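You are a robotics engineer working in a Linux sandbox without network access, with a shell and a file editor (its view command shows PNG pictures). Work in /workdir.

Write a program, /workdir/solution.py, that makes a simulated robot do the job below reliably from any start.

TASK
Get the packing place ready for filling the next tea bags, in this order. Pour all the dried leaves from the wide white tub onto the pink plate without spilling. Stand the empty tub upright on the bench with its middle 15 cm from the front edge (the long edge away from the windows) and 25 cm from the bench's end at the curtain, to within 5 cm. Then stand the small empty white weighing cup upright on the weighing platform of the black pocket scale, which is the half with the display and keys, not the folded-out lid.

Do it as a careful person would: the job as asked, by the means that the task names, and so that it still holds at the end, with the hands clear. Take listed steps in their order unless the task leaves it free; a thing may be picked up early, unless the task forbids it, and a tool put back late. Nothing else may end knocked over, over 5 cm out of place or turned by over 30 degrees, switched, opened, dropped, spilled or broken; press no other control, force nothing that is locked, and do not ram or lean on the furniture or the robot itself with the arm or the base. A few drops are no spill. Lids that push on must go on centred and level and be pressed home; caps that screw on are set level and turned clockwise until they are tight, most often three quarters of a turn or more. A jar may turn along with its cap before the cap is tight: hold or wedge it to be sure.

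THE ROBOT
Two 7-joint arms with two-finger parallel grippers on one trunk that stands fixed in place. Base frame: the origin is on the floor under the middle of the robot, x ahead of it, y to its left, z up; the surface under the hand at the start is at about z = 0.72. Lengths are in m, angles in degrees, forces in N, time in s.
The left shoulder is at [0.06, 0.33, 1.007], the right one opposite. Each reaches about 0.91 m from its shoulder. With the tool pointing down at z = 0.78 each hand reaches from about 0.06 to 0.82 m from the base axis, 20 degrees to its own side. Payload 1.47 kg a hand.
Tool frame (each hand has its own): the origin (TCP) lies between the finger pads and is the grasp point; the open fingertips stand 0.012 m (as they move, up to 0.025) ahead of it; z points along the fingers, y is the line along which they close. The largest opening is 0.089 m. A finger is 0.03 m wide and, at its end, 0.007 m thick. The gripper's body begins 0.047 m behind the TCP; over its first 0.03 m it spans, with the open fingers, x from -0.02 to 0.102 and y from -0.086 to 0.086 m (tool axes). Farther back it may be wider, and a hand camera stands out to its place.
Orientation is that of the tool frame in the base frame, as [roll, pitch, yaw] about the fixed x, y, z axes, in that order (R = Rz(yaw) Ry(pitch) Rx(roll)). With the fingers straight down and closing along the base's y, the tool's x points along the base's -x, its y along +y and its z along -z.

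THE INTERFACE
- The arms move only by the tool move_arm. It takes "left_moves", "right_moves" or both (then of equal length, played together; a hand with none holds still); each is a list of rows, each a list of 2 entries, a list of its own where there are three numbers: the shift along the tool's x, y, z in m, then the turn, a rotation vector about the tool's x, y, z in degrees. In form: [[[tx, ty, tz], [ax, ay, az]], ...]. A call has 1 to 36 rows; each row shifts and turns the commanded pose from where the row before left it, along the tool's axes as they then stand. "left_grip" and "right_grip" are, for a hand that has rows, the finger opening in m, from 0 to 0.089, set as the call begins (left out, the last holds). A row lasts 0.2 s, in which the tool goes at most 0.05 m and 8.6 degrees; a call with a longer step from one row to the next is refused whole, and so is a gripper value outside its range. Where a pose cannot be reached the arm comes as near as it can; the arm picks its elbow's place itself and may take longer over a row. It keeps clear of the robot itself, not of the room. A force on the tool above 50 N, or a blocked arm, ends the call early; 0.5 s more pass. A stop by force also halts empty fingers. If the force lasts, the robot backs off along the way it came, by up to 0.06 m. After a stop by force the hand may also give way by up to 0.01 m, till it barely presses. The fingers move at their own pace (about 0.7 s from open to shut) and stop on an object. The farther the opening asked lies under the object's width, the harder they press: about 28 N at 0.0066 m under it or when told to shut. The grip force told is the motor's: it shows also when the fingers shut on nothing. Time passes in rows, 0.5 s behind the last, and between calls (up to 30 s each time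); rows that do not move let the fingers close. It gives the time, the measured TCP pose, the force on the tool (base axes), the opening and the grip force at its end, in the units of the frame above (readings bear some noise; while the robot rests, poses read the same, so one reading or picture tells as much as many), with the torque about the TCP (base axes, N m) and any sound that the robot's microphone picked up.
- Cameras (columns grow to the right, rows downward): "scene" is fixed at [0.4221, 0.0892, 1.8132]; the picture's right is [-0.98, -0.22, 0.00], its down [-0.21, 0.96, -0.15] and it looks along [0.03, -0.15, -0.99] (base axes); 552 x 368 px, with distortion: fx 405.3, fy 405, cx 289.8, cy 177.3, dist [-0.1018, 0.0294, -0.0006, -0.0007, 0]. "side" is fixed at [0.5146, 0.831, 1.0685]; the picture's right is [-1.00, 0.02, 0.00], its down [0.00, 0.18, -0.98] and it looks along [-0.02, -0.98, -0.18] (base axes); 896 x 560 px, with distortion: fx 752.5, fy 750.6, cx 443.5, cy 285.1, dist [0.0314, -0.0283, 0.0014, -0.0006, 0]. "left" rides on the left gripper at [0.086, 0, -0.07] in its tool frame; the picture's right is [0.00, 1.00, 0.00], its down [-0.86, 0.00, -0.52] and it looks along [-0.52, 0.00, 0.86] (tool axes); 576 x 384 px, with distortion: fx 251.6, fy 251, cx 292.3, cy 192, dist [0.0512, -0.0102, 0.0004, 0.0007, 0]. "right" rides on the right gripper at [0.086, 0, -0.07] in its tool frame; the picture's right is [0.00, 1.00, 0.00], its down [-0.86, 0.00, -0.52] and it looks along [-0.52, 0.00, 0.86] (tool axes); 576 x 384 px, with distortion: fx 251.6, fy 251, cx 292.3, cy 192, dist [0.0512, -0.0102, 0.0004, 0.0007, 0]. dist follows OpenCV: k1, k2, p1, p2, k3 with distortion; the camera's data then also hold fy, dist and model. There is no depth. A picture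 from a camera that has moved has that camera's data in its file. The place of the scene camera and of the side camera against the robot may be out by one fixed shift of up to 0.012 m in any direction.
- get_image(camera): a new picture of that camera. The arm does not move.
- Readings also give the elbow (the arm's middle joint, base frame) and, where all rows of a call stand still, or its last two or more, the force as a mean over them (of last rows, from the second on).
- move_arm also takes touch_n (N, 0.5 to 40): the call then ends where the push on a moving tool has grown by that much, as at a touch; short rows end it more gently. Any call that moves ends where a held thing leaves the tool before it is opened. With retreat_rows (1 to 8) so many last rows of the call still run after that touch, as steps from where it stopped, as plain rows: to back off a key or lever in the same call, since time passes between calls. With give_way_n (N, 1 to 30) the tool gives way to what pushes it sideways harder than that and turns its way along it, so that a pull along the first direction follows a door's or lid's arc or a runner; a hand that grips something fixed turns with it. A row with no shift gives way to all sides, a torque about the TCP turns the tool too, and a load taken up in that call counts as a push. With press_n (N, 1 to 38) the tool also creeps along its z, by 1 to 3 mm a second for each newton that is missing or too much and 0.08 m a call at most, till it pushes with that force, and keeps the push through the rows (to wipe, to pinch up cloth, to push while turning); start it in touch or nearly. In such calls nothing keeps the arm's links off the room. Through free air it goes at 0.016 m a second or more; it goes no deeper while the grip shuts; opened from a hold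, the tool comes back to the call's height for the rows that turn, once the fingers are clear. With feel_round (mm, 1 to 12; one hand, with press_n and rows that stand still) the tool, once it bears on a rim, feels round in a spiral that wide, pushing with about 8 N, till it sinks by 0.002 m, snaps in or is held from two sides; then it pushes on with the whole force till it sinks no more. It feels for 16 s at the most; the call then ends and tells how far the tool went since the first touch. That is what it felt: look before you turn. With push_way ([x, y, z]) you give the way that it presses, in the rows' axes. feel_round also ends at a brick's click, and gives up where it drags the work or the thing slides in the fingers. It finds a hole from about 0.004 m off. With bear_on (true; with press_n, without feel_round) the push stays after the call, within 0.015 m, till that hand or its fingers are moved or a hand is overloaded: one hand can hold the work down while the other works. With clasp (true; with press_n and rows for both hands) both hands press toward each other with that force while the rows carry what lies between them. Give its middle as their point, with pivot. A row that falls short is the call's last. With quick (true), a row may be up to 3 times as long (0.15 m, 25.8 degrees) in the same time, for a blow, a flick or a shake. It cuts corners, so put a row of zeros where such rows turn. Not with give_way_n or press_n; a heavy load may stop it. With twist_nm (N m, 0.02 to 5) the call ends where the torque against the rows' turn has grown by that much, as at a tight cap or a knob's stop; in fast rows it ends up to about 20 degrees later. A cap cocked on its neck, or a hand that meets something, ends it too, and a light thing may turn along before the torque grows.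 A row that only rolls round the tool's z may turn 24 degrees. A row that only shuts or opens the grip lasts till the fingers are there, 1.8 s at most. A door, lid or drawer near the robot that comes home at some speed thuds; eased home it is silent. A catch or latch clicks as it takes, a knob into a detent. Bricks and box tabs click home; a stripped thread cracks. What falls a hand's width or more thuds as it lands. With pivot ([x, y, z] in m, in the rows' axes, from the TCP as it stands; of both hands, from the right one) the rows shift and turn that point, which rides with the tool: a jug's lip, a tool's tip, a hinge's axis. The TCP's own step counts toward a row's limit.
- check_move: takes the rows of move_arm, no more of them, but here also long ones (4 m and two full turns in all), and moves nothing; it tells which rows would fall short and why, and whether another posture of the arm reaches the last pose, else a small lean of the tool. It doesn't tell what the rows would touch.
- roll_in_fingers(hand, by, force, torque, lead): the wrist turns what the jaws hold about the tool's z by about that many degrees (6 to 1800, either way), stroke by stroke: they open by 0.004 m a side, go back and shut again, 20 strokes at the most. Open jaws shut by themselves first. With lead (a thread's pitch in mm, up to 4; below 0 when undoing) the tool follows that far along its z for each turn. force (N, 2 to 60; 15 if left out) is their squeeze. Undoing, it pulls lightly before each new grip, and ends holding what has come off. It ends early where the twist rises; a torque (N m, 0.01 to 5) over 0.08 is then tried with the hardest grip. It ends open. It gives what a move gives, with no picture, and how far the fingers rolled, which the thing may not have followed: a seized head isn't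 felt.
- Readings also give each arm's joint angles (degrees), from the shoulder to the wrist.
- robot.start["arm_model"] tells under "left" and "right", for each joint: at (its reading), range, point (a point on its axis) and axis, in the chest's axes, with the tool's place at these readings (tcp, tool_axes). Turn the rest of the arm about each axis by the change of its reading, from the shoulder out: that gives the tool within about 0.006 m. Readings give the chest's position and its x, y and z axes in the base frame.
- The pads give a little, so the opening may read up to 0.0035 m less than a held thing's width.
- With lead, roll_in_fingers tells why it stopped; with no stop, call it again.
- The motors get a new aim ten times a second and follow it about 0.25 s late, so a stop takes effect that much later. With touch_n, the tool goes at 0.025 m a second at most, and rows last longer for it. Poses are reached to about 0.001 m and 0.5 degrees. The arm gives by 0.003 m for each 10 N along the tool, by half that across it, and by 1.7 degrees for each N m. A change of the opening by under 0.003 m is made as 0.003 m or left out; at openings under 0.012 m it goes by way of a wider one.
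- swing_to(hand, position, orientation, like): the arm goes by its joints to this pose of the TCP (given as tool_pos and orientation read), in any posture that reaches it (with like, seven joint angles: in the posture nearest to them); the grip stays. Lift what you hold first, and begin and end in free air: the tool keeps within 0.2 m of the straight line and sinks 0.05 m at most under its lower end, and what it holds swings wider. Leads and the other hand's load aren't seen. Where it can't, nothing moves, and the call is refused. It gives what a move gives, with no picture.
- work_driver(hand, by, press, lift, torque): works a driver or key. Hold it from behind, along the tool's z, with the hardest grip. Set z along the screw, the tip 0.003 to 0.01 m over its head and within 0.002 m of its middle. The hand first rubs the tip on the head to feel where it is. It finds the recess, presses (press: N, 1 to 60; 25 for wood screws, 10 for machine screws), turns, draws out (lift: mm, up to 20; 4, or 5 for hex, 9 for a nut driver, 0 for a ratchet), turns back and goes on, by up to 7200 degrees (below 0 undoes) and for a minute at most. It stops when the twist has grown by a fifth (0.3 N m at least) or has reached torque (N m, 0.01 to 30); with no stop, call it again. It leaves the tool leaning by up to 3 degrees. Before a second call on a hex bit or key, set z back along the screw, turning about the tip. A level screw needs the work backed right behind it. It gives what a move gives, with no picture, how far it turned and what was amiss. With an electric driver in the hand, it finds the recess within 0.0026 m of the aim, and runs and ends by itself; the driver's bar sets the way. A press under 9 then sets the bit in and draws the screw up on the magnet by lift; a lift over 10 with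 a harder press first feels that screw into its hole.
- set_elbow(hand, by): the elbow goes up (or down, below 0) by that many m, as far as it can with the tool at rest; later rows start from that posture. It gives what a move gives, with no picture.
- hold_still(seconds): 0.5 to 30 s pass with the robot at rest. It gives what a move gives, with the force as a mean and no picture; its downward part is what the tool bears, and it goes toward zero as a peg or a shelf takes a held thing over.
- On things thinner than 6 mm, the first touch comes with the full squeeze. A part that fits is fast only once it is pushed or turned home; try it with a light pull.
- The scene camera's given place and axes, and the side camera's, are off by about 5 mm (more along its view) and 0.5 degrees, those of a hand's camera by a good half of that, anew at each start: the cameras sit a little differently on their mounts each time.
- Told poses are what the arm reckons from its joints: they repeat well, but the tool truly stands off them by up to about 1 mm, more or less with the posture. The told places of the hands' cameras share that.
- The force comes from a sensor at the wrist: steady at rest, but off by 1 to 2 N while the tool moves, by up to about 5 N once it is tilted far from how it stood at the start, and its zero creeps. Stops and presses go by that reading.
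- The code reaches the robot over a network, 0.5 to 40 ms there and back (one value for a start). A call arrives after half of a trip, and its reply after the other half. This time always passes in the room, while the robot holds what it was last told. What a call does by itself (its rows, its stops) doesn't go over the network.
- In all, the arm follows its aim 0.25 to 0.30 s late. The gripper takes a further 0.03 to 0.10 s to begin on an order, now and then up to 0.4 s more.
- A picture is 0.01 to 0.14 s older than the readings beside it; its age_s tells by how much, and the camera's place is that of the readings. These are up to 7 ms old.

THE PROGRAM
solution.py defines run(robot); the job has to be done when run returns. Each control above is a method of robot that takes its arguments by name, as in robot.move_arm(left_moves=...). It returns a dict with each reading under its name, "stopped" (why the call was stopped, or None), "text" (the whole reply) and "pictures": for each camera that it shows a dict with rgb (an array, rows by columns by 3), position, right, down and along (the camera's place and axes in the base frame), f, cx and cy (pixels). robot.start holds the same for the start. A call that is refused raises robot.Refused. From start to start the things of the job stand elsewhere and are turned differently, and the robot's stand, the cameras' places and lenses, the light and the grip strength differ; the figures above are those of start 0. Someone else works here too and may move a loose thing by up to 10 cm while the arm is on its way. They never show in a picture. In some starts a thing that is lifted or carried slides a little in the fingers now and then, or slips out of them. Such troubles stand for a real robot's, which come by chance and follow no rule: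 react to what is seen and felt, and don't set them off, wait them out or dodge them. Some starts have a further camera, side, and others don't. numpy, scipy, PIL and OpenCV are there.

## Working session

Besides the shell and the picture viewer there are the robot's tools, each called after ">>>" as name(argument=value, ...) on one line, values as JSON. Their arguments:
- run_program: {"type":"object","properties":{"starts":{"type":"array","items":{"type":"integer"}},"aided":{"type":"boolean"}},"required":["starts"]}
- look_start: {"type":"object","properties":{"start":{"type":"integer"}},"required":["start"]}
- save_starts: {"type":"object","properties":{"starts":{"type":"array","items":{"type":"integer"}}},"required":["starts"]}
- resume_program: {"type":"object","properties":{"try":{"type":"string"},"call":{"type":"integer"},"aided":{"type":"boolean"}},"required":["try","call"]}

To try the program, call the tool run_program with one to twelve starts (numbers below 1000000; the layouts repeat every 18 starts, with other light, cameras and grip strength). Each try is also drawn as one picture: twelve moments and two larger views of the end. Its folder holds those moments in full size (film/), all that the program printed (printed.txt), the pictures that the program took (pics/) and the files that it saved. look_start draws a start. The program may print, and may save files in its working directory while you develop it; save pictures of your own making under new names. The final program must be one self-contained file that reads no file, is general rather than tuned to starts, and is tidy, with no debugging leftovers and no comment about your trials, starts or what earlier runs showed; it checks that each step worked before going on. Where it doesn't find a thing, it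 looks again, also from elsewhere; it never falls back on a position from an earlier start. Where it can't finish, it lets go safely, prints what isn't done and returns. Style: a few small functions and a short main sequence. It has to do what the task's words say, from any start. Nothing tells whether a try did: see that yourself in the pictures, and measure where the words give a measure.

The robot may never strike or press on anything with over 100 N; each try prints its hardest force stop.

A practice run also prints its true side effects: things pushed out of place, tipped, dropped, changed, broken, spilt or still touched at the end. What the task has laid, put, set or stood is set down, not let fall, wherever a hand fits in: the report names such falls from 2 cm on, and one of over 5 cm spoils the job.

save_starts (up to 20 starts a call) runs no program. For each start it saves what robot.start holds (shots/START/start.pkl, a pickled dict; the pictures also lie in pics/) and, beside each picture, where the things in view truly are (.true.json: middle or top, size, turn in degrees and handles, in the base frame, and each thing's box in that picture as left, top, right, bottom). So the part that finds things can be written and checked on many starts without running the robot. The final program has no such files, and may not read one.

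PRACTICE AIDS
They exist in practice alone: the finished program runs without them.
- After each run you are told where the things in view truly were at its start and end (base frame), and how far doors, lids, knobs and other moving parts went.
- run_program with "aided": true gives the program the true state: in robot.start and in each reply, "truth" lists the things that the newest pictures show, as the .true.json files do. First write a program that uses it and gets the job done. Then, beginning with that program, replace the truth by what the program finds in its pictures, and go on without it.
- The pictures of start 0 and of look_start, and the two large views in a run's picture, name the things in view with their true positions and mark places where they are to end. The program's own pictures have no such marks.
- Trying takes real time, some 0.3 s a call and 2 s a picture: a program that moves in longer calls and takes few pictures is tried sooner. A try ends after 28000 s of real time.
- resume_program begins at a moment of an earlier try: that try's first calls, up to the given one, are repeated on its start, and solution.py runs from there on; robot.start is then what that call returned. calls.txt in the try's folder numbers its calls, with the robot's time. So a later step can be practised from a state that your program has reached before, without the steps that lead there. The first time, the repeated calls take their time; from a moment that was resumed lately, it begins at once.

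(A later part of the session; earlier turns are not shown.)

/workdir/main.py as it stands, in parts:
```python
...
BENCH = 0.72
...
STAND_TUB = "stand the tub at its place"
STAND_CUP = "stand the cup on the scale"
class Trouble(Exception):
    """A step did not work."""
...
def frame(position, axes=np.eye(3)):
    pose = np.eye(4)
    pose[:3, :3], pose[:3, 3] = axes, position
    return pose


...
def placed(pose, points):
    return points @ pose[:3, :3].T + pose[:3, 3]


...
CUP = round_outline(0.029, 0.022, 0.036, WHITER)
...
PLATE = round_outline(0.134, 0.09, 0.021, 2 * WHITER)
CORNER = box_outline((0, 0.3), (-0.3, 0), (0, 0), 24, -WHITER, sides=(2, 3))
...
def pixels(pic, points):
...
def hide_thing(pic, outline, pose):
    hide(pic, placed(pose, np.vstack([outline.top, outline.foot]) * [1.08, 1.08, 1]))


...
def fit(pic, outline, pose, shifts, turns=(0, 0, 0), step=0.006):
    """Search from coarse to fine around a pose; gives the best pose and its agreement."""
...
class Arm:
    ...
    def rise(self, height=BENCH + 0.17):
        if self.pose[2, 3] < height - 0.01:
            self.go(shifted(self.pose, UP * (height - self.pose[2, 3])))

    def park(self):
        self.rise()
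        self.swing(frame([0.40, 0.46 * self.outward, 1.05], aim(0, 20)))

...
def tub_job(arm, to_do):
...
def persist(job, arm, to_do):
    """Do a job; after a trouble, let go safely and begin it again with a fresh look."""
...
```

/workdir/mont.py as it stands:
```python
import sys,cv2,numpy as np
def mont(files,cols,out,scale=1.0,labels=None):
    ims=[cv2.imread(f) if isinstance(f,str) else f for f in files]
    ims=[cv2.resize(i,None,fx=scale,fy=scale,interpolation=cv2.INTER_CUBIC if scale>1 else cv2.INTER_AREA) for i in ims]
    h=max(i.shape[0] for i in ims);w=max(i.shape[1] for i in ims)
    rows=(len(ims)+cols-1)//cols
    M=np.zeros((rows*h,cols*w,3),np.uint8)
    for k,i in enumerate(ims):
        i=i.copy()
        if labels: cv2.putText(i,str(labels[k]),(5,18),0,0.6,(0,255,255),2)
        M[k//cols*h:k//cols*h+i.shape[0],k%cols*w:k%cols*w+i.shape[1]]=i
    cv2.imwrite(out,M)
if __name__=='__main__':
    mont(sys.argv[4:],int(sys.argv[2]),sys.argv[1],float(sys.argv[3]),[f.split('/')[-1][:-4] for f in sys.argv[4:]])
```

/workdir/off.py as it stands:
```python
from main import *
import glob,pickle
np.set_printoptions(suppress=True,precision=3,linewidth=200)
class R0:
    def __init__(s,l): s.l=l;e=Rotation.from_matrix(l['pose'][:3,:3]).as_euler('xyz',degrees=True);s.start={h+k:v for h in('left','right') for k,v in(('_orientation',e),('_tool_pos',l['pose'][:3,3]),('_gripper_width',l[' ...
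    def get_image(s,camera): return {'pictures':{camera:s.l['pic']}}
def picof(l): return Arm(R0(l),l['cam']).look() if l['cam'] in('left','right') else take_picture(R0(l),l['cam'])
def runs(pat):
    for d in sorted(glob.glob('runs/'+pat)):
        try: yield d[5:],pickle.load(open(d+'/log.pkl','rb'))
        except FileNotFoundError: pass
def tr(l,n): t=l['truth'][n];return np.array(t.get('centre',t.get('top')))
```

>>> run_program(starts=[3009,3007,2025,2027,2024,225], aided=true)

```text
start 3009: the program ran to its end; ended at 94 s after 60 calls; force stops 0; side effects: none; picture: runs/027_start3009/film.png
truly, at the start (base frame, m): leaf tub middle [0.339, 0.178, 0.748], turned -26.0 degrees; plastic plate middle [0.765, 0.06, 0.734], turned -90.0 degrees; packing bench top [0.585, -0.26, 0.72], turned -90.0 degrees; weighing cup middle [0.317, -0.224, 0.738], turned 68.0 degrees; scale platform top [0.493, -0.12, 0.737], turned 69.0 degrees; pocket scale middle [0.505, -0.127, 0.728], turned 69.0 degrees; scale tare key middle [0.534, -0.118, 0.734], slid to -0.0 (shut 0.0, open 0.002); scale power key middle [0.545, -0.122, 0.734], slid to -0.0 (shut 0.0, open 0.002); scale lid middle [0.527, -0.07, 0.735], turned to 180.0 degrees (shut 0.0, open 180.0); crimping iron jaw middle [0.601, -0.093, 0.735], turned to 16.0 degrees (shut 16.0, open 0.0); crimping iron switch middle [0.639, -0.131, 0.747], slid to 0.007 (shut 0.0, open 0.007); mini crimping iron middle [0.632, -0.112, 0.735], turned 93.0 degrees; dried leaf middle [0.574, -0.024, 0.724], turned 45.0 degrees; dried leaf middle [0.586, -0.012, 0.724], turned 8.0 degrees; leaf sack middle [0.727, -0.407, 0.908], turned -90.0 degrees
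truly, at the end (base frame, m): leaf tub middle [0.387, 0.149, 0.748], turned -37.0 degrees; plastic plate middle [0.765, 0.06, 0.734], turned -90.0 degrees; packing bench top [0.585, -0.26, 0.72], turned -90.0 degrees; weighing cup middle [0.493, -0.118, 0.755], turned 129.0 degrees; scale platform top [0.493, -0.12, 0.737], turned 69.0 degrees; pocket scale middle [0.505, -0.127, 0.728], turned 69.0 degrees; scale lid middle [0.527, -0.07, 0.735], turned to 180.0 degrees (shut 0.0, open 180.0); scale tare key middle [0.534, -0.118, 0.734], slid to -0.0 (shut 0.0, open 0.002); scale power key middle [0.545, -0.122, 0.734], slid to -0.0 (shut 0.0, open 0.002); crimping iron jaw middle [0.601, -0.093, 0.735], turned to 16.0 degrees (shut 16.0, open 0.0); dried leaf middle [0.574, -0.024, 0.724], turned 45.0 degrees; dried leaf middle [0.586, -0.012, 0.724], turned 8.0 degrees; crimping iron switch middle [0.639, -0.131, 0.747], slid to 0.007 (shut 0.0, open 0.007); mini crimping iron middle [0.632, -0.112, 0.735], turned 93.0 degrees; unsealed tea bag middle [0.599, 0.063, 0.725], its own corners [[0.621, 0.103, 0.726], [0.567, 0.096, 0.726], [0.577, 0.026, 0.725], [0.631, 0.034, 0.725]], 100% lying open; plastic spoon middle [0.769, 0.025, 0.73], turned 72.0 degrees
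truly, parts that move: scale tare key slides from 0 (shut) to 2 (open) mm: -0 at the start, -0 to -0 on the way, -0 at the end; scale power key slides from 0 (shut) to 2 (open) mm: -0 at the start, -0 to -0 on the way, -0 at the end; scale lid turns from 0 (shut) to 180 (open) degrees: 180 at the start, 180 to 180 on the way, 180 at the end; crimping iron jaw turns from 16 (shut) to 0 (open) degrees: 16 at the start, 16 to 16 on the way, 16 at the end; crimping iron switch slides from 0 (shut) to 7 (open) mm: 7 at the start, 7 to 7 on the way, 7 at the end

start 3007: the program ran to its end; ended at 99 s after 60 calls; force stops 0; side effects: none; picture: runs/027_start3007/film.png
truly, at the start (base frame, m): leaf tub middle [0.302, -0.174, 0.748], turned -25.0 degrees; plastic plate middle [0.765, 0.01, 0.734], turned -90.0 degrees; packing bench top [0.585, -0.31, 0.72], turned -90.0 degrees; weighing cup middle [0.417, -0.399, 0.738], turned -146.0 degrees; scale platform top [0.751, -0.189, 0.74], turned -31.0 degrees; unsealed tea bag middle [0.599, 0.013, 0.725], its own corners [[0.621, 0.053, 0.726], [0.567, 0.046, 0.726], [0.577, -0.024, 0.725], [0.631, -0.016, 0.725]], 100% lying open; dried leaf middle [0.586, -0.062, 0.724], turned 8.0 degrees; dried leaf middle [0.574, -0.074, 0.724], turned 45.0 degrees; crimping iron jaw middle [0.601, -0.143, 0.735], turned to 16.0 degrees (shut 16.0, open 0.0); dried leaf middle [0.652, 0.194, 0.724], turned -15.0 degrees; mini crimping iron middle [0.632, -0.162, 0.735], turned 93.0 degrees; dried leaf middle [0.645, 0.248, 0.724], turned 15.0 degrees; plastic spoon middle [0.769, -0.024, 0.73], turned 71.0 degrees; dried leaf middle [0.721, 0.254, 0.724], turned -28.0 degrees
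truly, at the end (base frame, m): leaf tub middle [0.385, 0.101, 0.748], turned -31.0 degrees; plastic plate middle [0.765, 0.01, 0.734], turned -90.0 degrees; packing bench top [0.585, -0.31, 0.72], turned -90.0 degrees; weighing cup middle [0.75, -0.19, 0.758], turned -84.0 degrees; scale platform top [0.751, -0.189, 0.74], turned -31.0 degrees; pocket scale middle [0.742, -0.2, 0.732], turned -31.0 degrees; scale tare key middle [0.746, -0.23, 0.737], slid to -0.0 (shut 0.0, open 0.002); scale power key middle [0.74, -0.24, 0.737], slid to -0.0 (shut 0.0, open 0.002); crimping iron switch middle [0.639, -0.181, 0.747], slid to 0.007 (shut 0.0, open 0.007); scale lid middle [0.794, -0.231, 0.739], turned to 180.0 degrees (shut 0.0, open 180.0); mini crimping iron middle [0.632, -0.162, 0.735], turned 93.0 degrees; dry stalk middle [0.747, -0.291, 0.724], turned -90.0 degrees; crimping iron jaw middle [0.601, -0.143, 0.735], turned to 16.0 degrees (shut 16.0, open 0.0); dried leaf middle [0.739, -0.309, 0.724], turned 10.0 degrees; plastic spoon middle [0.769, -0.025, 0.73], turned 72.0 degrees; dried leaf middle [0.586, -0.062, 0.724], turned 8.0 degrees
truly, parts that move: crimping iron jaw turns from 16 (shut) to 0 (open) degrees: 16 at the start, 16 to 16 on the way, 16 at the end; crimping iron switch slides from 0 (shut) to 7 (open) mm: 7 at the start, 7 to 7 on the way, 7 at the end; scale power key slides from 0 (shut) to 2 (open) mm: -0 at the start, -0 to -0 on the way, -0 at the end; scale tare key slides from 0 (shut) to 2 (open) mm: -0 at the start, -0 to -0 on the way, -0 at the end; scale lid turns from 0 (shut) to 180 (open) degrees: 180 at the start, 180 to 180 on the way, 180 at the end

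start 2025: the program ran to its end; ended at 122 s after 80 calls; force stops 0; side effects: none; picture: runs/027_start2025/film.png
truly, at the start (base frame, m): leaf tub middle [0.323, 0.252, 0.748], turned 59.0 degrees; plastic plate middle [0.765, 0.11, 0.734], turned -90.0 degrees; packing bench top [0.585, -0.21, 0.72], turned -90.0 degrees; weighing cup middle [0.329, -0.334, 0.738], turned 141.0 degrees; scale platform top [0.727, -0.07, 0.74], turned -96.0 degrees; crimping iron jaw middle [0.601, -0.043, 0.735], turned to 16.0 degrees (shut 16.0, open 0.0); mini crimping iron middle [0.632, -0.062, 0.735], turned 93.0 degrees; dried leaf middle [0.574, 0.026, 0.724], turned 45.0 degrees; dried leaf middle [0.586, 0.038, 0.724], turned 8.0 degrees; unsealed tea bag middle [0.599, 0.113, 0.725], its own corners [[0.621, 0.153, 0.726], [0.567, 0.146, 0.726], [0.577, 0.077, 0.725], [0.631, 0.084, 0.725]], 100% lying open; scale power key middle [0.676, -0.082, 0.737], slid to -0.0 (shut 0.0, open 0.002); scale tare key middle [0.687, -0.083, 0.737], slid to -0.0 (shut 0.0, open 0.002); scale lid middle [0.708, -0.127, 0.739], turned to 180.0 degrees (shut 0.0, open 180.0); leaf sack middle [0.727, -0.357, 0.908], turned -90.0 degrees; dried leaf middle [0.645, 0.348, 0.724], turned 15.0 degrees; pocket scale middle [0.714, -0.067, 0.732], turned -96.0 degrees
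truly, at the end (base frame, m): leaf tub middle [0.392, 0.188, 0.748], turned 55.0 degrees; plastic plate middle [0.765, 0.11, 0.734], turned -90.0 degrees; packing bench top [0.585, -0.21, 0.72], turned -90.0 degrees; weighing cup middle [0.731, -0.069, 0.758], turned -116.0 degrees; scale platform top [0.727, -0.07, 0.74], turned -96.0 degrees; scale tare key middle [0.687, -0.083, 0.737], slid to -0.0 (shut 0.0, open 0.002); scale power key middle [0.676, -0.082, 0.737], slid to -0.0 (shut 0.0, open 0.002); crimping iron switch middle [0.639, -0.081, 0.747], slid to 0.007 (shut 0.0, open 0.007); pocket scale middle [0.714, -0.067, 0.732], turned -96.0 degrees; scale lid middle [0.708, -0.127, 0.739], turned to 180.0 degrees (shut 0.0, open 180.0); mini crimping iron middle [0.632, -0.062, 0.735], turned 93.0 degrees; crimping iron jaw middle [0.601, -0.043, 0.735], turned to 16.0 degrees (shut 16.0, open 0.0); dried leaf middle [0.822, -0.129, 0.724], turned -60.0 degrees; dry stalk middle [0.747, -0.191, 0.724], turned -90.0 degrees; plastic spoon middle [0.769, 0.076, 0.73], turned 71.0 degrees; dried leaf middle [0.739, -0.209, 0.724], turned 10.0 degrees
truly, parts that move: crimping iron jaw turns from 16 (shut) to 0 (open) degrees: 16 at the start, 16 to 16 on the way, 16 at the end; scale power key slides from 0 (shut) to 2 (open) mm: -0 at the start, -0 to -0 on the way, -0 at the end; scale tare key slides from 0 (shut) to 2 (open) mm: -0 at the start, -0 to -0 on the way, -0 at the end; scale lid turns from 0 (shut) to 180 (open) degrees: 180 at the start, 180 to 180 on the way, 180 at the end; crimping iron switch slides from 0 (shut) to 7 (open) mm: 7 at the start, 7 to 7 on the way, 7 at the end

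start 2027: the program ran to its end; ended at 97 s after 60 calls; force stops 0; side effects: none; picture: runs/027_start2027/film.png
truly, at the start (base frame, m): leaf tub middle [0.378, 0.037, 0.748], turned -105.0 degrees; plastic plate middle [0.765, 0.11, 0.734], turned -90.0 degrees; packing bench top [0.585, -0.21, 0.72], turned -90.0 degrees; weighing cup middle [0.304, -0.199, 0.738], turned -138.0 degrees; scale platform top [0.727, -0.07, 0.74], turned -96.0 degrees; unsealed tea bag middle [0.599, 0.113, 0.725], its own corners [[0.621, 0.153, 0.726], [0.567, 0.146, 0.726], [0.577, 0.077, 0.725], [0.631, 0.084, 0.725]], 100% lying open; dried leaf middle [0.586, 0.038, 0.724], turned 8.0 degrees; dried leaf middle [0.574, 0.026, 0.724], turned 45.0 degrees; dried leaf middle [0.651, 0.294, 0.724], turned -15.0 degrees; crimping iron jaw middle [0.601, -0.043, 0.735], turned to 16.0 degrees (shut 16.0, open 0.0); dried leaf middle [0.645, 0.348, 0.724], turned 15.0 degrees; mini crimping iron middle [0.632, -0.062, 0.735], turned 93.0 degrees
truly, at the end (base frame, m): leaf tub middle [0.384, 0.203, 0.748], turned -106.0 degrees; plastic plate middle [0.765, 0.11, 0.734], turned -90.0 degrees; packing bench top [0.585, -0.21, 0.72], turned -90.0 degrees; weighing cup middle [0.726, -0.068, 0.758], turned -88.0 degrees; scale platform top [0.727, -0.07, 0.74], turned -96.0 degrees; scale tare key middle [0.687, -0.083, 0.737], slid to -0.0 (shut 0.0, open 0.002); scale power key middle [0.676, -0.082, 0.737], slid to -0.0 (shut 0.0, open 0.002); crimping iron switch middle [0.639, -0.081, 0.747], slid to 0.007 (shut 0.0, open 0.007); pocket scale middle [0.714, -0.067, 0.732], turned -96.0 degrees; scale lid middle [0.708, -0.127, 0.739],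 turned to 180.0 degrees (shut 0.0, open 180.0); mini crimping iron middle [0.632, -0.062, 0.735], turned 93.0 degrees; crimping iron jaw middle [0.601, -0.043, 0.735], turned to 16.0 degrees (shut 16.0, open 0.0); dried leaf middle [0.822, -0.129, 0.724], turned -60.0 degrees; dry stalk middle [0.747, -0.191, 0.724], turned -90.0 degrees; dried leaf middle [0.586, 0.038, 0.724], turned 8.0 degrees; dried leaf middle [0.574, 0.026, 0.724], turned 45.0 degrees
truly, parts that move: crimping iron jaw turns from 16 (shut) to 0 (open) degrees: 16 at the start, 16 to 16 on the way, 16 at the end; scale power key slides from 0 (shut) to 2 (open) mm: -0 at the start, -0 to -0 on the way, -0 at the end; scale tare key slides from 0 (shut) to 2 (open) mm: -0 at the start, -0 to -0 on the way, -0 at the end; scale lid turns from 0 (shut) to 180 (open) degrees: 180 at the start, 180 to 180 on the way, 180 at the end; crimping iron switch slides from 0 (shut) to 7 (open) mm: 7 at the start, 7 to 7 on the way, 7 at the end

start 2024: the program ran to its end; ended at 171 s after 103 calls; force stops 0; side effects: none; picture: runs/027_start2024/film.png
truly, at the start (base frame, m): leaf tub middle [0.398, -0.194, 0.748], turned 46.0 degrees; plastic plate middle [0.765, 0.01, 0.734], turned -90.0 degrees; packing bench top [0.585, -0.31, 0.72], turned -90.0 degrees; weighing cup middle [0.254, -0.13, 0.738], turned 89.0 degrees; scale platform top [0.752, -0.205, 0.74], turned -82.0 degrees; unsealed tea bag middle [0.599, 0.013, 0.725], its own corners [[0.621, 0.053, 0.726], [0.567, 0.046, 0.726], [0.577, -0.024, 0.725], [0.631, -0.016, 0.725]], 100% lying open; dried leaf middle [0.586, -0.062, 0.724], turned 8.0 degrees; leaf sack middle [0.727, -0.457, 0.908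], turned -90.0 degrees; crimping iron switch middle [0.639, -0.181, 0.747], slid to 0.007 (shut 0.0, open 0.007); dried leaf middle [0.574, -0.074, 0.724], turned 45.0 degrees; crimping iron jaw middle [0.601, -0.143, 0.735], turned to 16.0 degrees (shut 16.0, open 0.0); dried leaf middle [0.645, 0.248, 0.724], turned 15.0 degrees; mini crimping iron middle [0.632, -0.162, 0.735], turned 93.0 degrees; scale power key middle [0.706, -0.229, 0.737], slid to -0.0 (shut 0.0, open 0.002); scale tare key middle [0.717, -0.228, 0.737], slid to -0.0 (shut 0.0, open 0.002); dried leaf middle [0.721, 0.254, 0.724], turned -28.0 degrees
truly, at the end (base frame, m): leaf tub middle [0.38, 0.1, 0.748], turned 107.0 degrees; plastic plate middle [0.765, 0.01, 0.734], turned -90.0 degrees; packing bench top [0.585, -0.31, 0.72], turned -90.0 degrees; weighing cup middle [0.753, -0.204, 0.758], turned -65.0 degrees; scale platform top [0.752, -0.205, 0.74], turned -82.0 degrees; scale tare key middle [0.717, -0.228, 0.737], slid to -0.0 (shut 0.0, open 0.002); scale power key middle [0.706, -0.229, 0.737], slid to -0.0 (shut 0.0, open 0.002); pocket scale middle [0.739, -0.205, 0.732], turned -82.0 degrees; crimping iron switch middle [0.639, -0.181, 0.747], slid to 0.007 (shut 0.0, open 0.007); scale lid middle [0.748, -0.265, 0.739], turned to 180.0 degrees (shut 0.0, open 180.0); mini crimping iron middle [0.632, -0.162, 0.735], turned 93.0 degrees; dried leaf middle [0.822, -0.229, 0.724], turned -60.0 degrees; dry stalk middle [0.747, -0.291, 0.724], turned -90.0 degrees; dried leaf middle [0.739, -0.309, 0.724], turned 10.0 degrees; crimping iron jaw middle [0.601, -0.143, 0.735], turned to 16.0 degrees (shut 16.0, open 0.0); plastic spoon middle [0.769, -0.025, 0.73], turned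 71.0 degrees
truly, parts that move: crimping iron switch slides from 0 (shut) to 7 (open) mm: 7 at the start, 7 to 7 on the way, 7 at the end; crimping iron jaw turns from 16 (shut) to 0 (open) degrees: 16 at the start, 16 to 16 on the way, 16 at the end; scale power key slides from 0 (shut) to 2 (open) mm: -0 at the start, -0 to -0 on the way, -0 at the end; scale tare key slides from 0 (shut) to 2 (open) mm: -0 at the start, -0 to -0 on the way, -0 at the end; scale lid turns from 0 (shut) to 180 (open) degrees: 180 at the start, 180 to 180 on the way, 180 at the end

start 225: the program ran to its end; ended at 120 s after 78 calls; force stops 0; side effects: none; picture: runs/027_start225/film.png
truly, at the start (base frame, m): leaf tub middle [0.323, 0.252, 0.748], turned 59.0 degrees; plastic plate middle [0.765, 0.11, 0.734], turned -90.0 degrees; packing bench top [0.585, -0.21, 0.72], turned -90.0 degrees; weighing cup middle [0.329, -0.334, 0.738], turned 141.0 degrees; scale platform top [0.727, -0.07, 0.74], turned -96.0 degrees; crimping iron jaw middle [0.601, -0.043, 0.735], turned to 16.0 degrees (shut 16.0, open 0.0); mini crimping iron middle [0.632, -0.062, 0.735], turned 93.0 degrees; dried leaf middle [0.574, 0.026, 0.724], turned 45.0 degrees; scale power key middle [0.676, -0.082, 0.737], slid to -0.0 (shut 0.0, open 0.002); dried leaf middle [0.586, 0.038, 0.724], turned 8.0 degrees; scale tare key middle [0.687, -0.083, 0.737], slid to -0.0 (shut 0.0, open 0.002); scale lid middle [0.708, -0.127, 0.739], turned to 180.0 degrees (shut 0.0, open 180.0); leaf sack middle [0.727, -0.357, 0.908], turned -90.0 degrees; unsealed tea bag middle [0.599, 0.113, 0.725], its own corners [[0.621, 0.153, 0.726], [0.567, 0.146, 0.726], [0.577, 0.077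, 0.725], [0.631, 0.084, 0.725]], 100% lying open; pocket scale middle [0.714, -0.067, 0.732], turned -96.0 degrees; dried leaf middle [0.645, 0.348, 0.724], turned 15.0 degrees
truly, at the end (base frame, m): leaf tub middle [0.386, 0.196, 0.748], turned 53.0 degrees; plastic plate middle [0.765, 0.11, 0.734], turned -90.0 degrees; packing bench top [0.585, -0.21, 0.72], turned -90.0 degrees; weighing cup middle [0.727, -0.07, 0.758], turned -142.0 degrees; scale platform top [0.727, -0.07, 0.74], turned -96.0 degrees; scale tare key middle [0.687, -0.083, 0.737], slid to -0.0 (shut 0.0, open 0.002); scale power key middle [0.676, -0.082, 0.737], slid to -0.0 (shut 0.0, open 0.002); pocket scale middle [0.714, -0.067, 0.732], turned -96.0 degrees; crimping iron switch middle [0.639, -0.081, 0.747], slid to 0.007 (shut 0.0, open 0.007); scale lid middle [0.708, -0.127, 0.739], turned to 180.0 degrees (shut 0.0, open 180.0); mini crimping iron middle [0.632, -0.062, 0.735], turned 93.0 degrees; crimping iron jaw middle [0.601, -0.043, 0.735], turned to 16.0 degrees (shut 16.0, open 0.0); dried leaf middle [0.822, -0.129, 0.724], turned -60.0 degrees; dry stalk middle [0.747, -0.191, 0.724], turned -90.0 degrees; dried leaf middle [0.586, 0.038, 0.724], turned 8.0 degrees; plastic spoon middle [0.769, 0.076, 0.73], turned 71.0 degrees
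truly, parts that move: crimping iron jaw turns from 16 (shut) to 0 (open) degrees: 16 at the start, 16 to 16 on the way, 16 at the end; scale power key slides from 0 (shut) to 2 (open) mm: -0 at the start, -0 to -0 on the way, -0 at the end; scale tare key slides from 0 (shut) to 2 (open) mm: -0 at the start, -0 to -0 on the way, -0 at the end; scale lid turns from 0 (shut) to 180 (open) degrees: 180 at the start, 180 to 180 on the way, 180 at the end; crimping iron switch slides from 0 (shut) to 7 (open) mm: 7 at the start, 7 to 7 on the way, 7 at the end
```

```bash
cd /workdir && python3 rep.py 027
```

```text
027_start225 L9 tub[ 6 -4] cup[ 0  0 18] slide 2 slide 1 CO0.83 CU0.97 CUh0.63 LY0.31 PL0.90 PLh0.46 SC0.91 TU0.98 TUh0.80 t118
         TROUBLE pick_cup>lift>go ('the held thing slipped out of the fingers',)
027_start2024 L8 tub[0 0] cup[ 1  1 18] slide 4 slide 0 CO0.88 CU0.76 CUh0.72 LY1.00 PL0.96 PLh0.52 SC0.92 TU0.97 TUh0.90 t169
         TROUBLE pick_cup>close_in ('the thing to be picked up is not where it was seen',)
         TROUBLE stand_cup>go ('the held thing slipped out of the fingers',)
027_start2025 L9 tub[ 12 -12] cup[ 4  1 18] slide 1 slide 4 CO0.77 CU0.84 CUh0.69 LY0.43 PL0.96 PLh0.52 SC0.92 TU0.97 TUh0.84 t120
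         TROUBLE stand_cup>go ('the held thing slipped out of the fingers',)
027_start2027 L11 tub[4 3] cup[-1  2 18] slide 0 slide 1 CO0.99 CU0.98 CUh0.71 PL0.95 PLh0.59 SC0.92 TU0.99 TUh0.93 t95
027_start3007 L1 tub[5 1] cup[-1 -1 18] slide 0 slide 1 CO0.89 CU0.99 CUh0.61 PL0.64 PLh0.48 SC0.91 TU0.96 TUh0.87 t98
027_start3009 L3 tub[ 7 -1] cup[ 0  2 18] slide 3 slide 1 CO0.99 CU0.98 CUh0.88 PL0.97 PLh0.59 SC0.84 TU0.98 TUh0.96 t92
```

```bash
cd /workdir && grep -B14 -m1 TROUBLE runs/027_start2024/out.txt | cut -c1-170 | sed 's/ q\[[^]]*\]//'; python3 - <<'E'
import pickle,cv2,numpy as np
from main import *
from mont import mont
ims=[];lab=[]
def draw(l,n,o):
    f=[x for x in l['fits'] if x[0]==n][0];im=l['pic']['rgb'][:,:,::-1].copy()
    for p in pixels(l['pic'],placed(f[1],o.top)): cv2.circle(im,tuple(map(int,p)),1,(0,255,0),-1)
    ims.append(im);lab.append('%s %.2f'%(n,f[2]))
L=pickle.load(open('runs/027_start2024/log.pkl','rb'))
draw(min((l for l in L if 'pick_cup>close_in' in l['tag']),key=lambda l:l['fits'][0][2]),'CUP',CUP)
L=pickle.load(open('runs/027_start2025/log.pkl','rb'))
draw(min((l for l in L if 'pick_cup>close_in' in l['tag']),key=lambda l:l['fits'][0][2]),'CUP',CUP)
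draw(L[1],'CORNER',CORNER)
L=pickle.load(open('runs/027_start3007/log.pkl','rb'));draw(L[0],'PLATE',PLATE)
mont(ims,2,'v/a.png',0.9,lab)
E
cat main.py > solution.py; cat >> solution.py <<'E'


def run(robot):
    left, right = Arm(robot, "left"), Arm(robot, "right")
    to_do, first = [STAND_TUB, STAND_CUP], [1]
    left.taken_at = left.pose
    go = Arm.go
    def told(self, *a, **k):
        try: return go(self, *a, **k)
        except Trouble as e: print('trouble:', e); raise
    Arm.go = told
    def job(arm, to_do):
        if first: first.pop(); raise Trouble('slipped')
        tub_job(arm, to_do)
    persist(job, left, to_do); left.park(); persist(cup_job, right, to_do); right.rise(); print('left to do:', to_do)
E
```

```text
      fit SCALE [ 0.7542 -0.2092  0.7208] tilt 0 yaw -82 score 0.91
      fit SCALE [ 0.7374 -0.2702  0.7159] tilt 0 yaw 99 score 0.61
38 pick_cup>seek>swing t69.6 r p[0.4404, -0.1199, 1.1201] F[0.0, 0.0, -0.1] w0.0887 g0.0  
39 pick_cup>seek>look pic#11
      fit CUP [ 0.2538 -0.1321  0.72  ] tilt 0 yaw 0 score 0.90
40 pick_cup>swing t72.9 r p[0.2524, -0.1286, 0.8809] F[0.1, -0.1, 0.2] w0.0887 g0.1  
41 pick_cup>grip t73.6 r p[0.2527, -0.1284, 0.8812] F[0.0, 0.0, 0.2] w0.0887 g0.1  
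42 pick_cup>close_in>go t74.6 r p[0.2523, -0.1287, 0.8411] F[0.2, 0.0, 0.1] w0.0887 g0.1  
43 pick_cup>close_in>look pic#12
      fit CUP [ 0.253  -0.131   0.7208] tilt 0 yaw 0 score 1.00
44 pick_cup>close_in>go t75.8 r p[0.2513, -0.1269, 0.7909] F[0.3, -0.3, 0.6] w0.0887 g0.0  
45 pick_cup>close_in>look pic#13
      TRUE cup [ 0.294 -0.071  0.738] yaw 94.0 tilt 0
      fit CUP [ 0.2898 -0.0725  0.711 ] tilt 0 yaw 0 score 0.76
   TROUBLE pick_cup>close_in ('the thing to be picked up is not where it was seen',)
```

>>> resume_program(try="026_start3009", call=48)

```text
start 3009: the program ran to its end; ended at 236 s after 121 calls; force stops 0; side effects: none; picture: runs/028_start3009/film.png
truly, at the start (base frame, m): leaf tub middle [0.339, 0.178, 0.748], turned -26.0 degrees; plastic plate middle [0.765, 0.06, 0.734], turned -90.0 degrees; packing bench top [0.585, -0.26, 0.72], turned -90.0 degrees; weighing cup middle [0.317, -0.224, 0.738], turned 68.0 degrees; scale platform top [0.493, -0.12, 0.737], turned 69.0 degrees; pocket scale middle [0.505, -0.127, 0.728], turned 69.0 degrees; scale tare key middle [0.534, -0.118, 0.734], slid to -0.0 (shut 0.0, open 0.002); scale power key middle [0.545, -0.122, 0.734], slid to -0.0 (shut 0.0, open 0.002); scale lid middle [0.527, -0.07, 0.735], turned to 180.0 degrees (shut 0.0, open 180.0); crimping iron jaw middle [0.601, -0.093, 0.735], turned to 16.0 degrees (shut 16.0, open 0.0); crimping iron switch middle [0.639, -0.131, 0.747], slid to 0.007 (shut 0.0, open 0.007); mini crimping iron middle [0.632, -0.112, 0.735], turned 93.0 degrees; dried leaf middle [0.574, -0.024, 0.724], turned 45.0 degrees; dried leaf middle [0.586, -0.012, 0.724], turned 8.0 degrees; leaf sack middle [0.727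, -0.407, 0.908], turned -90.0 degrees
truly, at the end (base frame, m): leaf tub middle [0.386, 0.15, 0.748], turned -44.0 degrees; plastic plate middle [0.765, 0.06, 0.734], turned -90.0 degrees; packing bench top [0.585, -0.26, 0.72], turned -90.0 degrees; weighing cup middle [0.477, -0.109, 0.755], turned 39.0 degrees; scale platform top [0.477, -0.112, 0.737], turned 68.0 degrees; pocket scale middle [0.489, -0.119, 0.728], turned 68.0 degrees; scale lid middle [0.512, -0.062, 0.735], turned to 180.0 degrees (shut 0.0, open 180.0); scale tare key middle [0.519, -0.11, 0.734], slid to -0.0 (shut 0.0, open 0.002); scale power key middle [0.529, -0.114, 0.734], slid to -0.0 (shut 0.0, open 0.002); crimping iron jaw middle [0.601, -0.093, 0.735], turned to 16.0 degrees (shut 16.0, open 0.0); dried leaf middle [0.574, -0.024, 0.724], turned 45.0 degrees; dried leaf middle [0.586, -0.012, 0.724], turned 8.0 degrees; crimping iron switch middle [0.639, -0.131, 0.747], slid to 0.007 (shut 0.0, open 0.007); mini crimping iron middle [0.632, -0.112, 0.735], turned 93.0 degrees; unsealed tea bag middle [0.599, 0.063, 0.725], its own corners [[0.621, 0.103, 0.726], [0.567, 0.096, 0.726], [0.577, 0.026, 0.725], [0.631, 0.034, 0.725]], 100% lying open; plastic spoon middle [0.769, 0.025, 0.73], turned 71.0 degrees
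truly, parts that move: scale tare key slides from 0 (shut) to 2 (open) mm: -0 at the start, -0 to -0 on the way, -0 at the end; scale power key slides from 0 (shut) to 2 (open) mm: -0 at the start, -0 to -0 on the way, -0 at the end; scale lid turns from 0 (shut) to 180 (open) degrees: 180 at the start, 180 to 180 on the way, 180 at the end; crimping iron jaw turns from 16 (shut) to 0 (open) degrees: 16 at the start, 16 to 16 on the way, 16 at the end; crimping iron switch slides from 0 (shut) to 7 (open) mm: 7 at the start, 7 to 7 on the way, 7 at the end
trouble: stopped in row 1 (left hand): the held thing left the tool; the commanded pose is now the measured one
trouble: the held thing slipped out of the fingers
trouble: the held thing slipped out of the fingers
trouble: the held thing slipped out of the fingers
trouble: the right arm fell short
left to do: []
```

View /workdir/v/a.png

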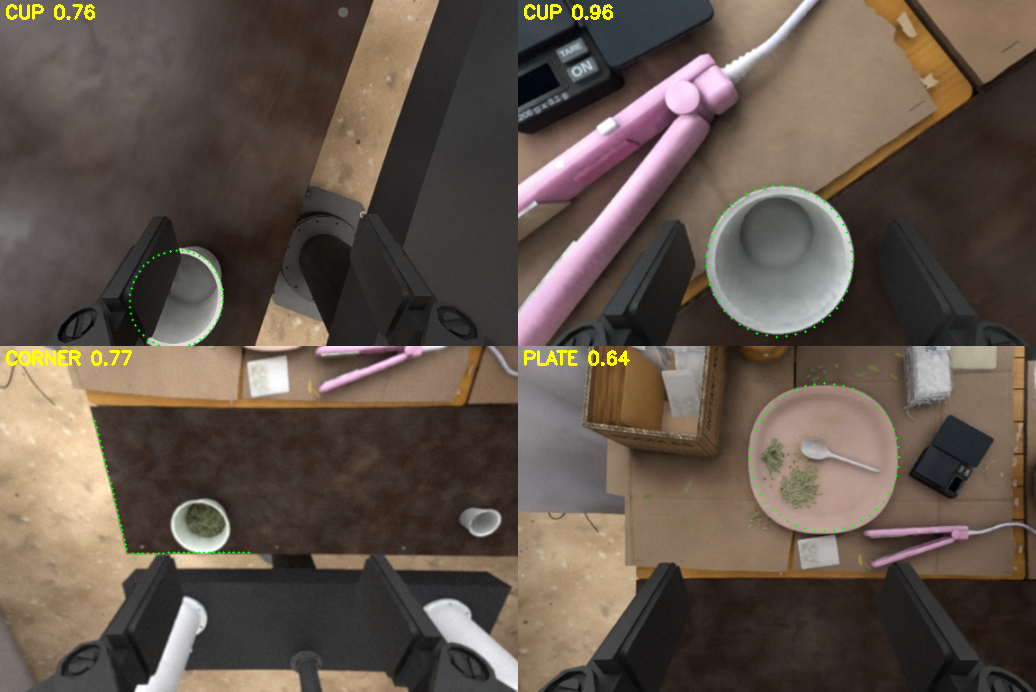

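```bash
cd /workdir && cp main.py solution.py
```

```text
(no output)
```

```bash
cd /workdir && ls runs/028_start3009/pics | grep right.png | tr '\n' ' '; echo; awk '{print $1,$2,$4}' runs/028_start3009/calls.txt | sed -n '85,170p' | tr '\n' ';'; python3 mont.py v/a.png 4 0.55 $(ls runs/028_start3009/pics/*_right.png | tail -28 | head -20)
```

```text
109_right.png 112_right.png 116_right.png 119_right.png 121_right.png 127_right.png 131_right.png 133_right.png 138_right.png 140_right.png 142_right.png 146_right.png 150_right.png 154_right.png 156_right.png 171_right.png 174_right.png 176_right.png 181_right.png 183_right.png 185_right.png 188_right.png 191_right.png 193_right.png 199_right.png 
85 102.2 move_arm;86 104.7 move_arm;87 104.7 get_image;88 105.8 move_arm;89 108.5 swing_to;90 111.3 swing_to;91 111.4 get_image;92 114.7 swing_to;93 114.7 get_image;94 118.7 swing_to;95 119.5 move_arm;96 120.5 move_arm;97 120.6 get_image;98 121.8 move_arm;99 121.8 get_image;100 124.0 move_arm;101 124.0 get_image;102 125.3 move_arm;103 127.0 move_arm;104 128.4 move_arm;105 131.2 swing_to;106 131.2 get_image;107 134.2 move_arm;108 136.8 swing_to;109 136.8 get_image;110 141.3 swing_to;111 141.3 get_image;112 144.4 swing_to;113 145.2 move_arm;114 146.1 move_arm;115 146.1 get_image;116 147.2 move_arm;117 147.2 get_image;118 149.5 move_arm;119 149.5 get_image;120 150.7 move_arm;121 152.1 move_arm;122 152.1 get_image;123 154.9 move_arm;124 156.2 move_arm;125 158.6 swing_to;126 158.6 get_image;127 161.6 move_arm;128 163.6 swing_to;129 163.6 get_image;130 166.9 swing_to;131 166.9 get_image;132 170.4 swing_to;133 175.6 move_arm;134 176.7 move_arm;135 178.5 move_arm;136 186.2 move_arm;137 187.6 move_arm;138 190.9 move_arm;139 192.0 move_arm;140 194.6 move_arm;141 195.5 move_arm;142 198.3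 swing_to;143 198.3 get_image;144 201.5 move_arm;145 203.8 swing_to;146 203.9 get_image;147 208.4 swing_to;148 208.4 get_image;149 211.5 swing_to;150 212.3 move_arm;151 213.2 move_arm;152 213.2 get_image;153 214.3 move_arm;154 214.3 get_image;155 216.6 move_arm;156 216.6 get_image;157 218.2 move_arm;158 219.6 move_arm;159 219.6 get_image;160 222.7 move_arm;161 222.8 get_image;162 224.6 move_arm;163 224.6 get_image;164 227.9 move_arm;165 231.1 move_arm;166 232.2 move_arm;167 234.8 move_arm;168 234.8 get_image;169 235.8 move_arm;
```

View /workdir/v/a.png

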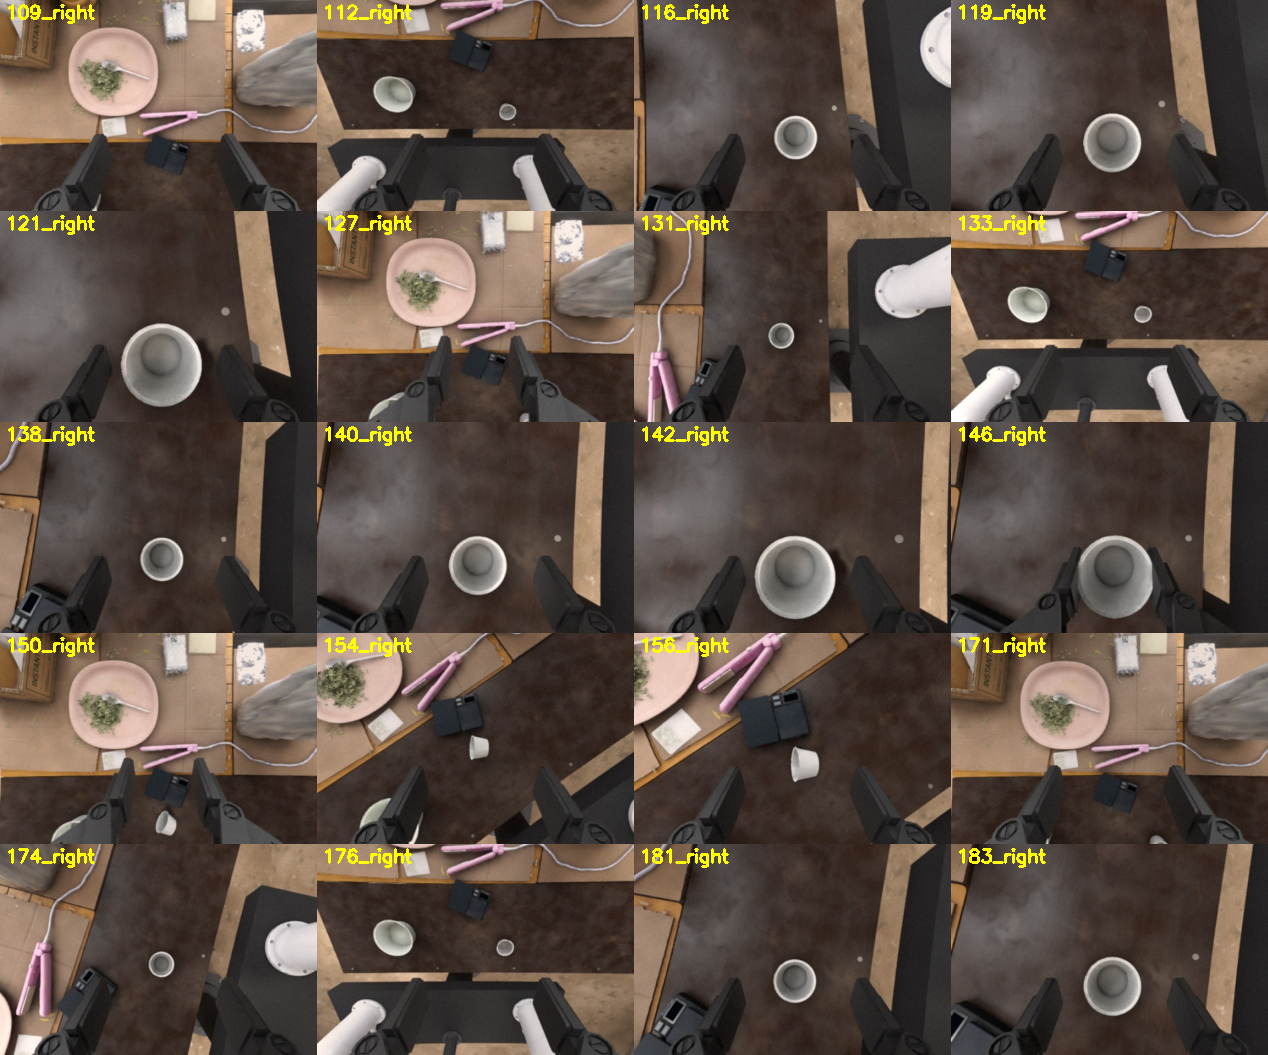

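```bash
cd /workdir && cat > t9.py <<'E'
from off import *
import copy
res=[]
seen=set()
for name,L in list(runs('01[5-8]*'))+list(runs('02[37]*')):
    l=L[0]
    if not l['fits'] or l['fits'][0][0]!='PLATE' or name.split('_')[1] in seen: continue
    seen.add(name.split('_')[1]);true=tr(l,'plastic plate');row=[]
    for gain in (1,0.6,1.35):
        m=dict(l);m['pic']=dict(l['pic']);m['pic']['rgb']=np.clip(l['pic']['rgb']*float(gain),0,255).astype(np.uint8)
        pic=picof(m);p,s=fit(pic,PLATE,frame([0.75,0,BENCH]),(0.25,0.4,0),step=0.012)
        row+=[s,np.linalg.norm(p[:2,3]-true[:2])*1000]
    pic=picof(l);hide_thing(pic,PLATE,frame([*true[:2],BENCH]));row.append(fit(pic,PLATE,frame([0.75,0,BENCH]),(0.25,0.4,0),step=0.012)[1])
    res.append(row+[int(name.split('start')[1])])
res=np.array(res);print(len(res));print(res[np.argsort(res[:,0])][:8]);print(np.percentile(res[:,:7],[0,10,50,90,100],axis=0))
E
python3 t9.py
```

```text
33
[[   0.64    11.402    0.637   11.402    0.642   11.402    0.436 3007.   ]
 [   0.868    3.599    0.879    3.487    0.868    4.67     0.417  214.   ]
 [   0.909    4.776    0.903    4.776    0.9      4.776    0.48   107.   ]
 [   0.923    4.517    0.921    4.517    0.924    4.517    0.464  225.   ]
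 [   0.934    5.287    0.93     5.287    0.941    5.287    0.462  208.   ]
 [   0.936    1.677    0.933    1.677    0.942    1.677    0.476  200.   ]
 [   0.94     2.61     0.938    2.61     0.941    2.61     0.46   100.   ]
 [   0.942    0.875    0.94     0.875    0.944    0.5      0.356  101.   ]]
[[ 0.64   0.     0.637  0.     0.642  0.     0.331]
 [ 0.925  1.593  0.923  1.402  0.927  1.402  0.388]
 [ 0.959  3.606  0.956  3.606  0.96   4.517  0.462]
 [ 0.977  5.952  0.973  5.952  0.976  5.952  0.481]
 [ 0.988 11.402  0.985 11.402  0.988 11.402  0.501]]
```

```bash
cd /workdir && cmp main.py solution.py && echo same && sed -n '384,398p;584,615p' solution.py && grep -n "open(\|truth\|pickle\|sleep" solution.py; python3 -m pyflakes solution.py 2>&1 | head -3
```

```text
same
                break
    arm.grip(min(arm.width + 0.03, OPEN))
    arm.go(shifted(arm.pose, UP * 0.04 - 0.04 * arm.pose[:3, 2]), step=0.008)


def let_go(arm):
    """Set a held thing down where it was taken, or else where the hand gets to."""
    if arm.holding:
        drawn_back = shifted(arm.pose, UP * 0.015 - arm.pose[:3, 2] * [0.1, 0.1, 0])
        with suppress(Trouble):
            arm.go(drawn_back, shifted(arm.taken_at, UP * LIFT), step=0.015, angle=4)
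    if arm.holding:
        set_down(arm, arm.taken_at[2, 3])




# ---------------------------------------------------------------- the whole job

def persist(job, arm, to_do):
    """Do a job; after a trouble, let go safely and begin it again with a fresh look."""
    troubles = Trouble, arm.robot.Refused
    for tries_left in reversed(range(TRIES)):
        try:
            return job(arm, to_do)
        except troubles:
            for recover in (let_go, Arm.rise):
                with suppress(*troubles):
                    recover(arm)
            if not tries_left:
                raise


def run(robot):
    left, right = Arm(robot, "left"), Arm(robot, "right")
    to_do = [POUR, STAND_TUB, STAND_CUP]
    try:
        right.park()
        persist(tub_job, left, to_do)
        left.park()
        persist(cup_job, right, to_do)
        right.rise()
    except (Trouble, robot.Refused) as problem:
        print(f"Stopped: {problem}. Not done: {'; '.join(to_do) or 'raise the hand'}.")
python3.13: No module named pyflakes
```

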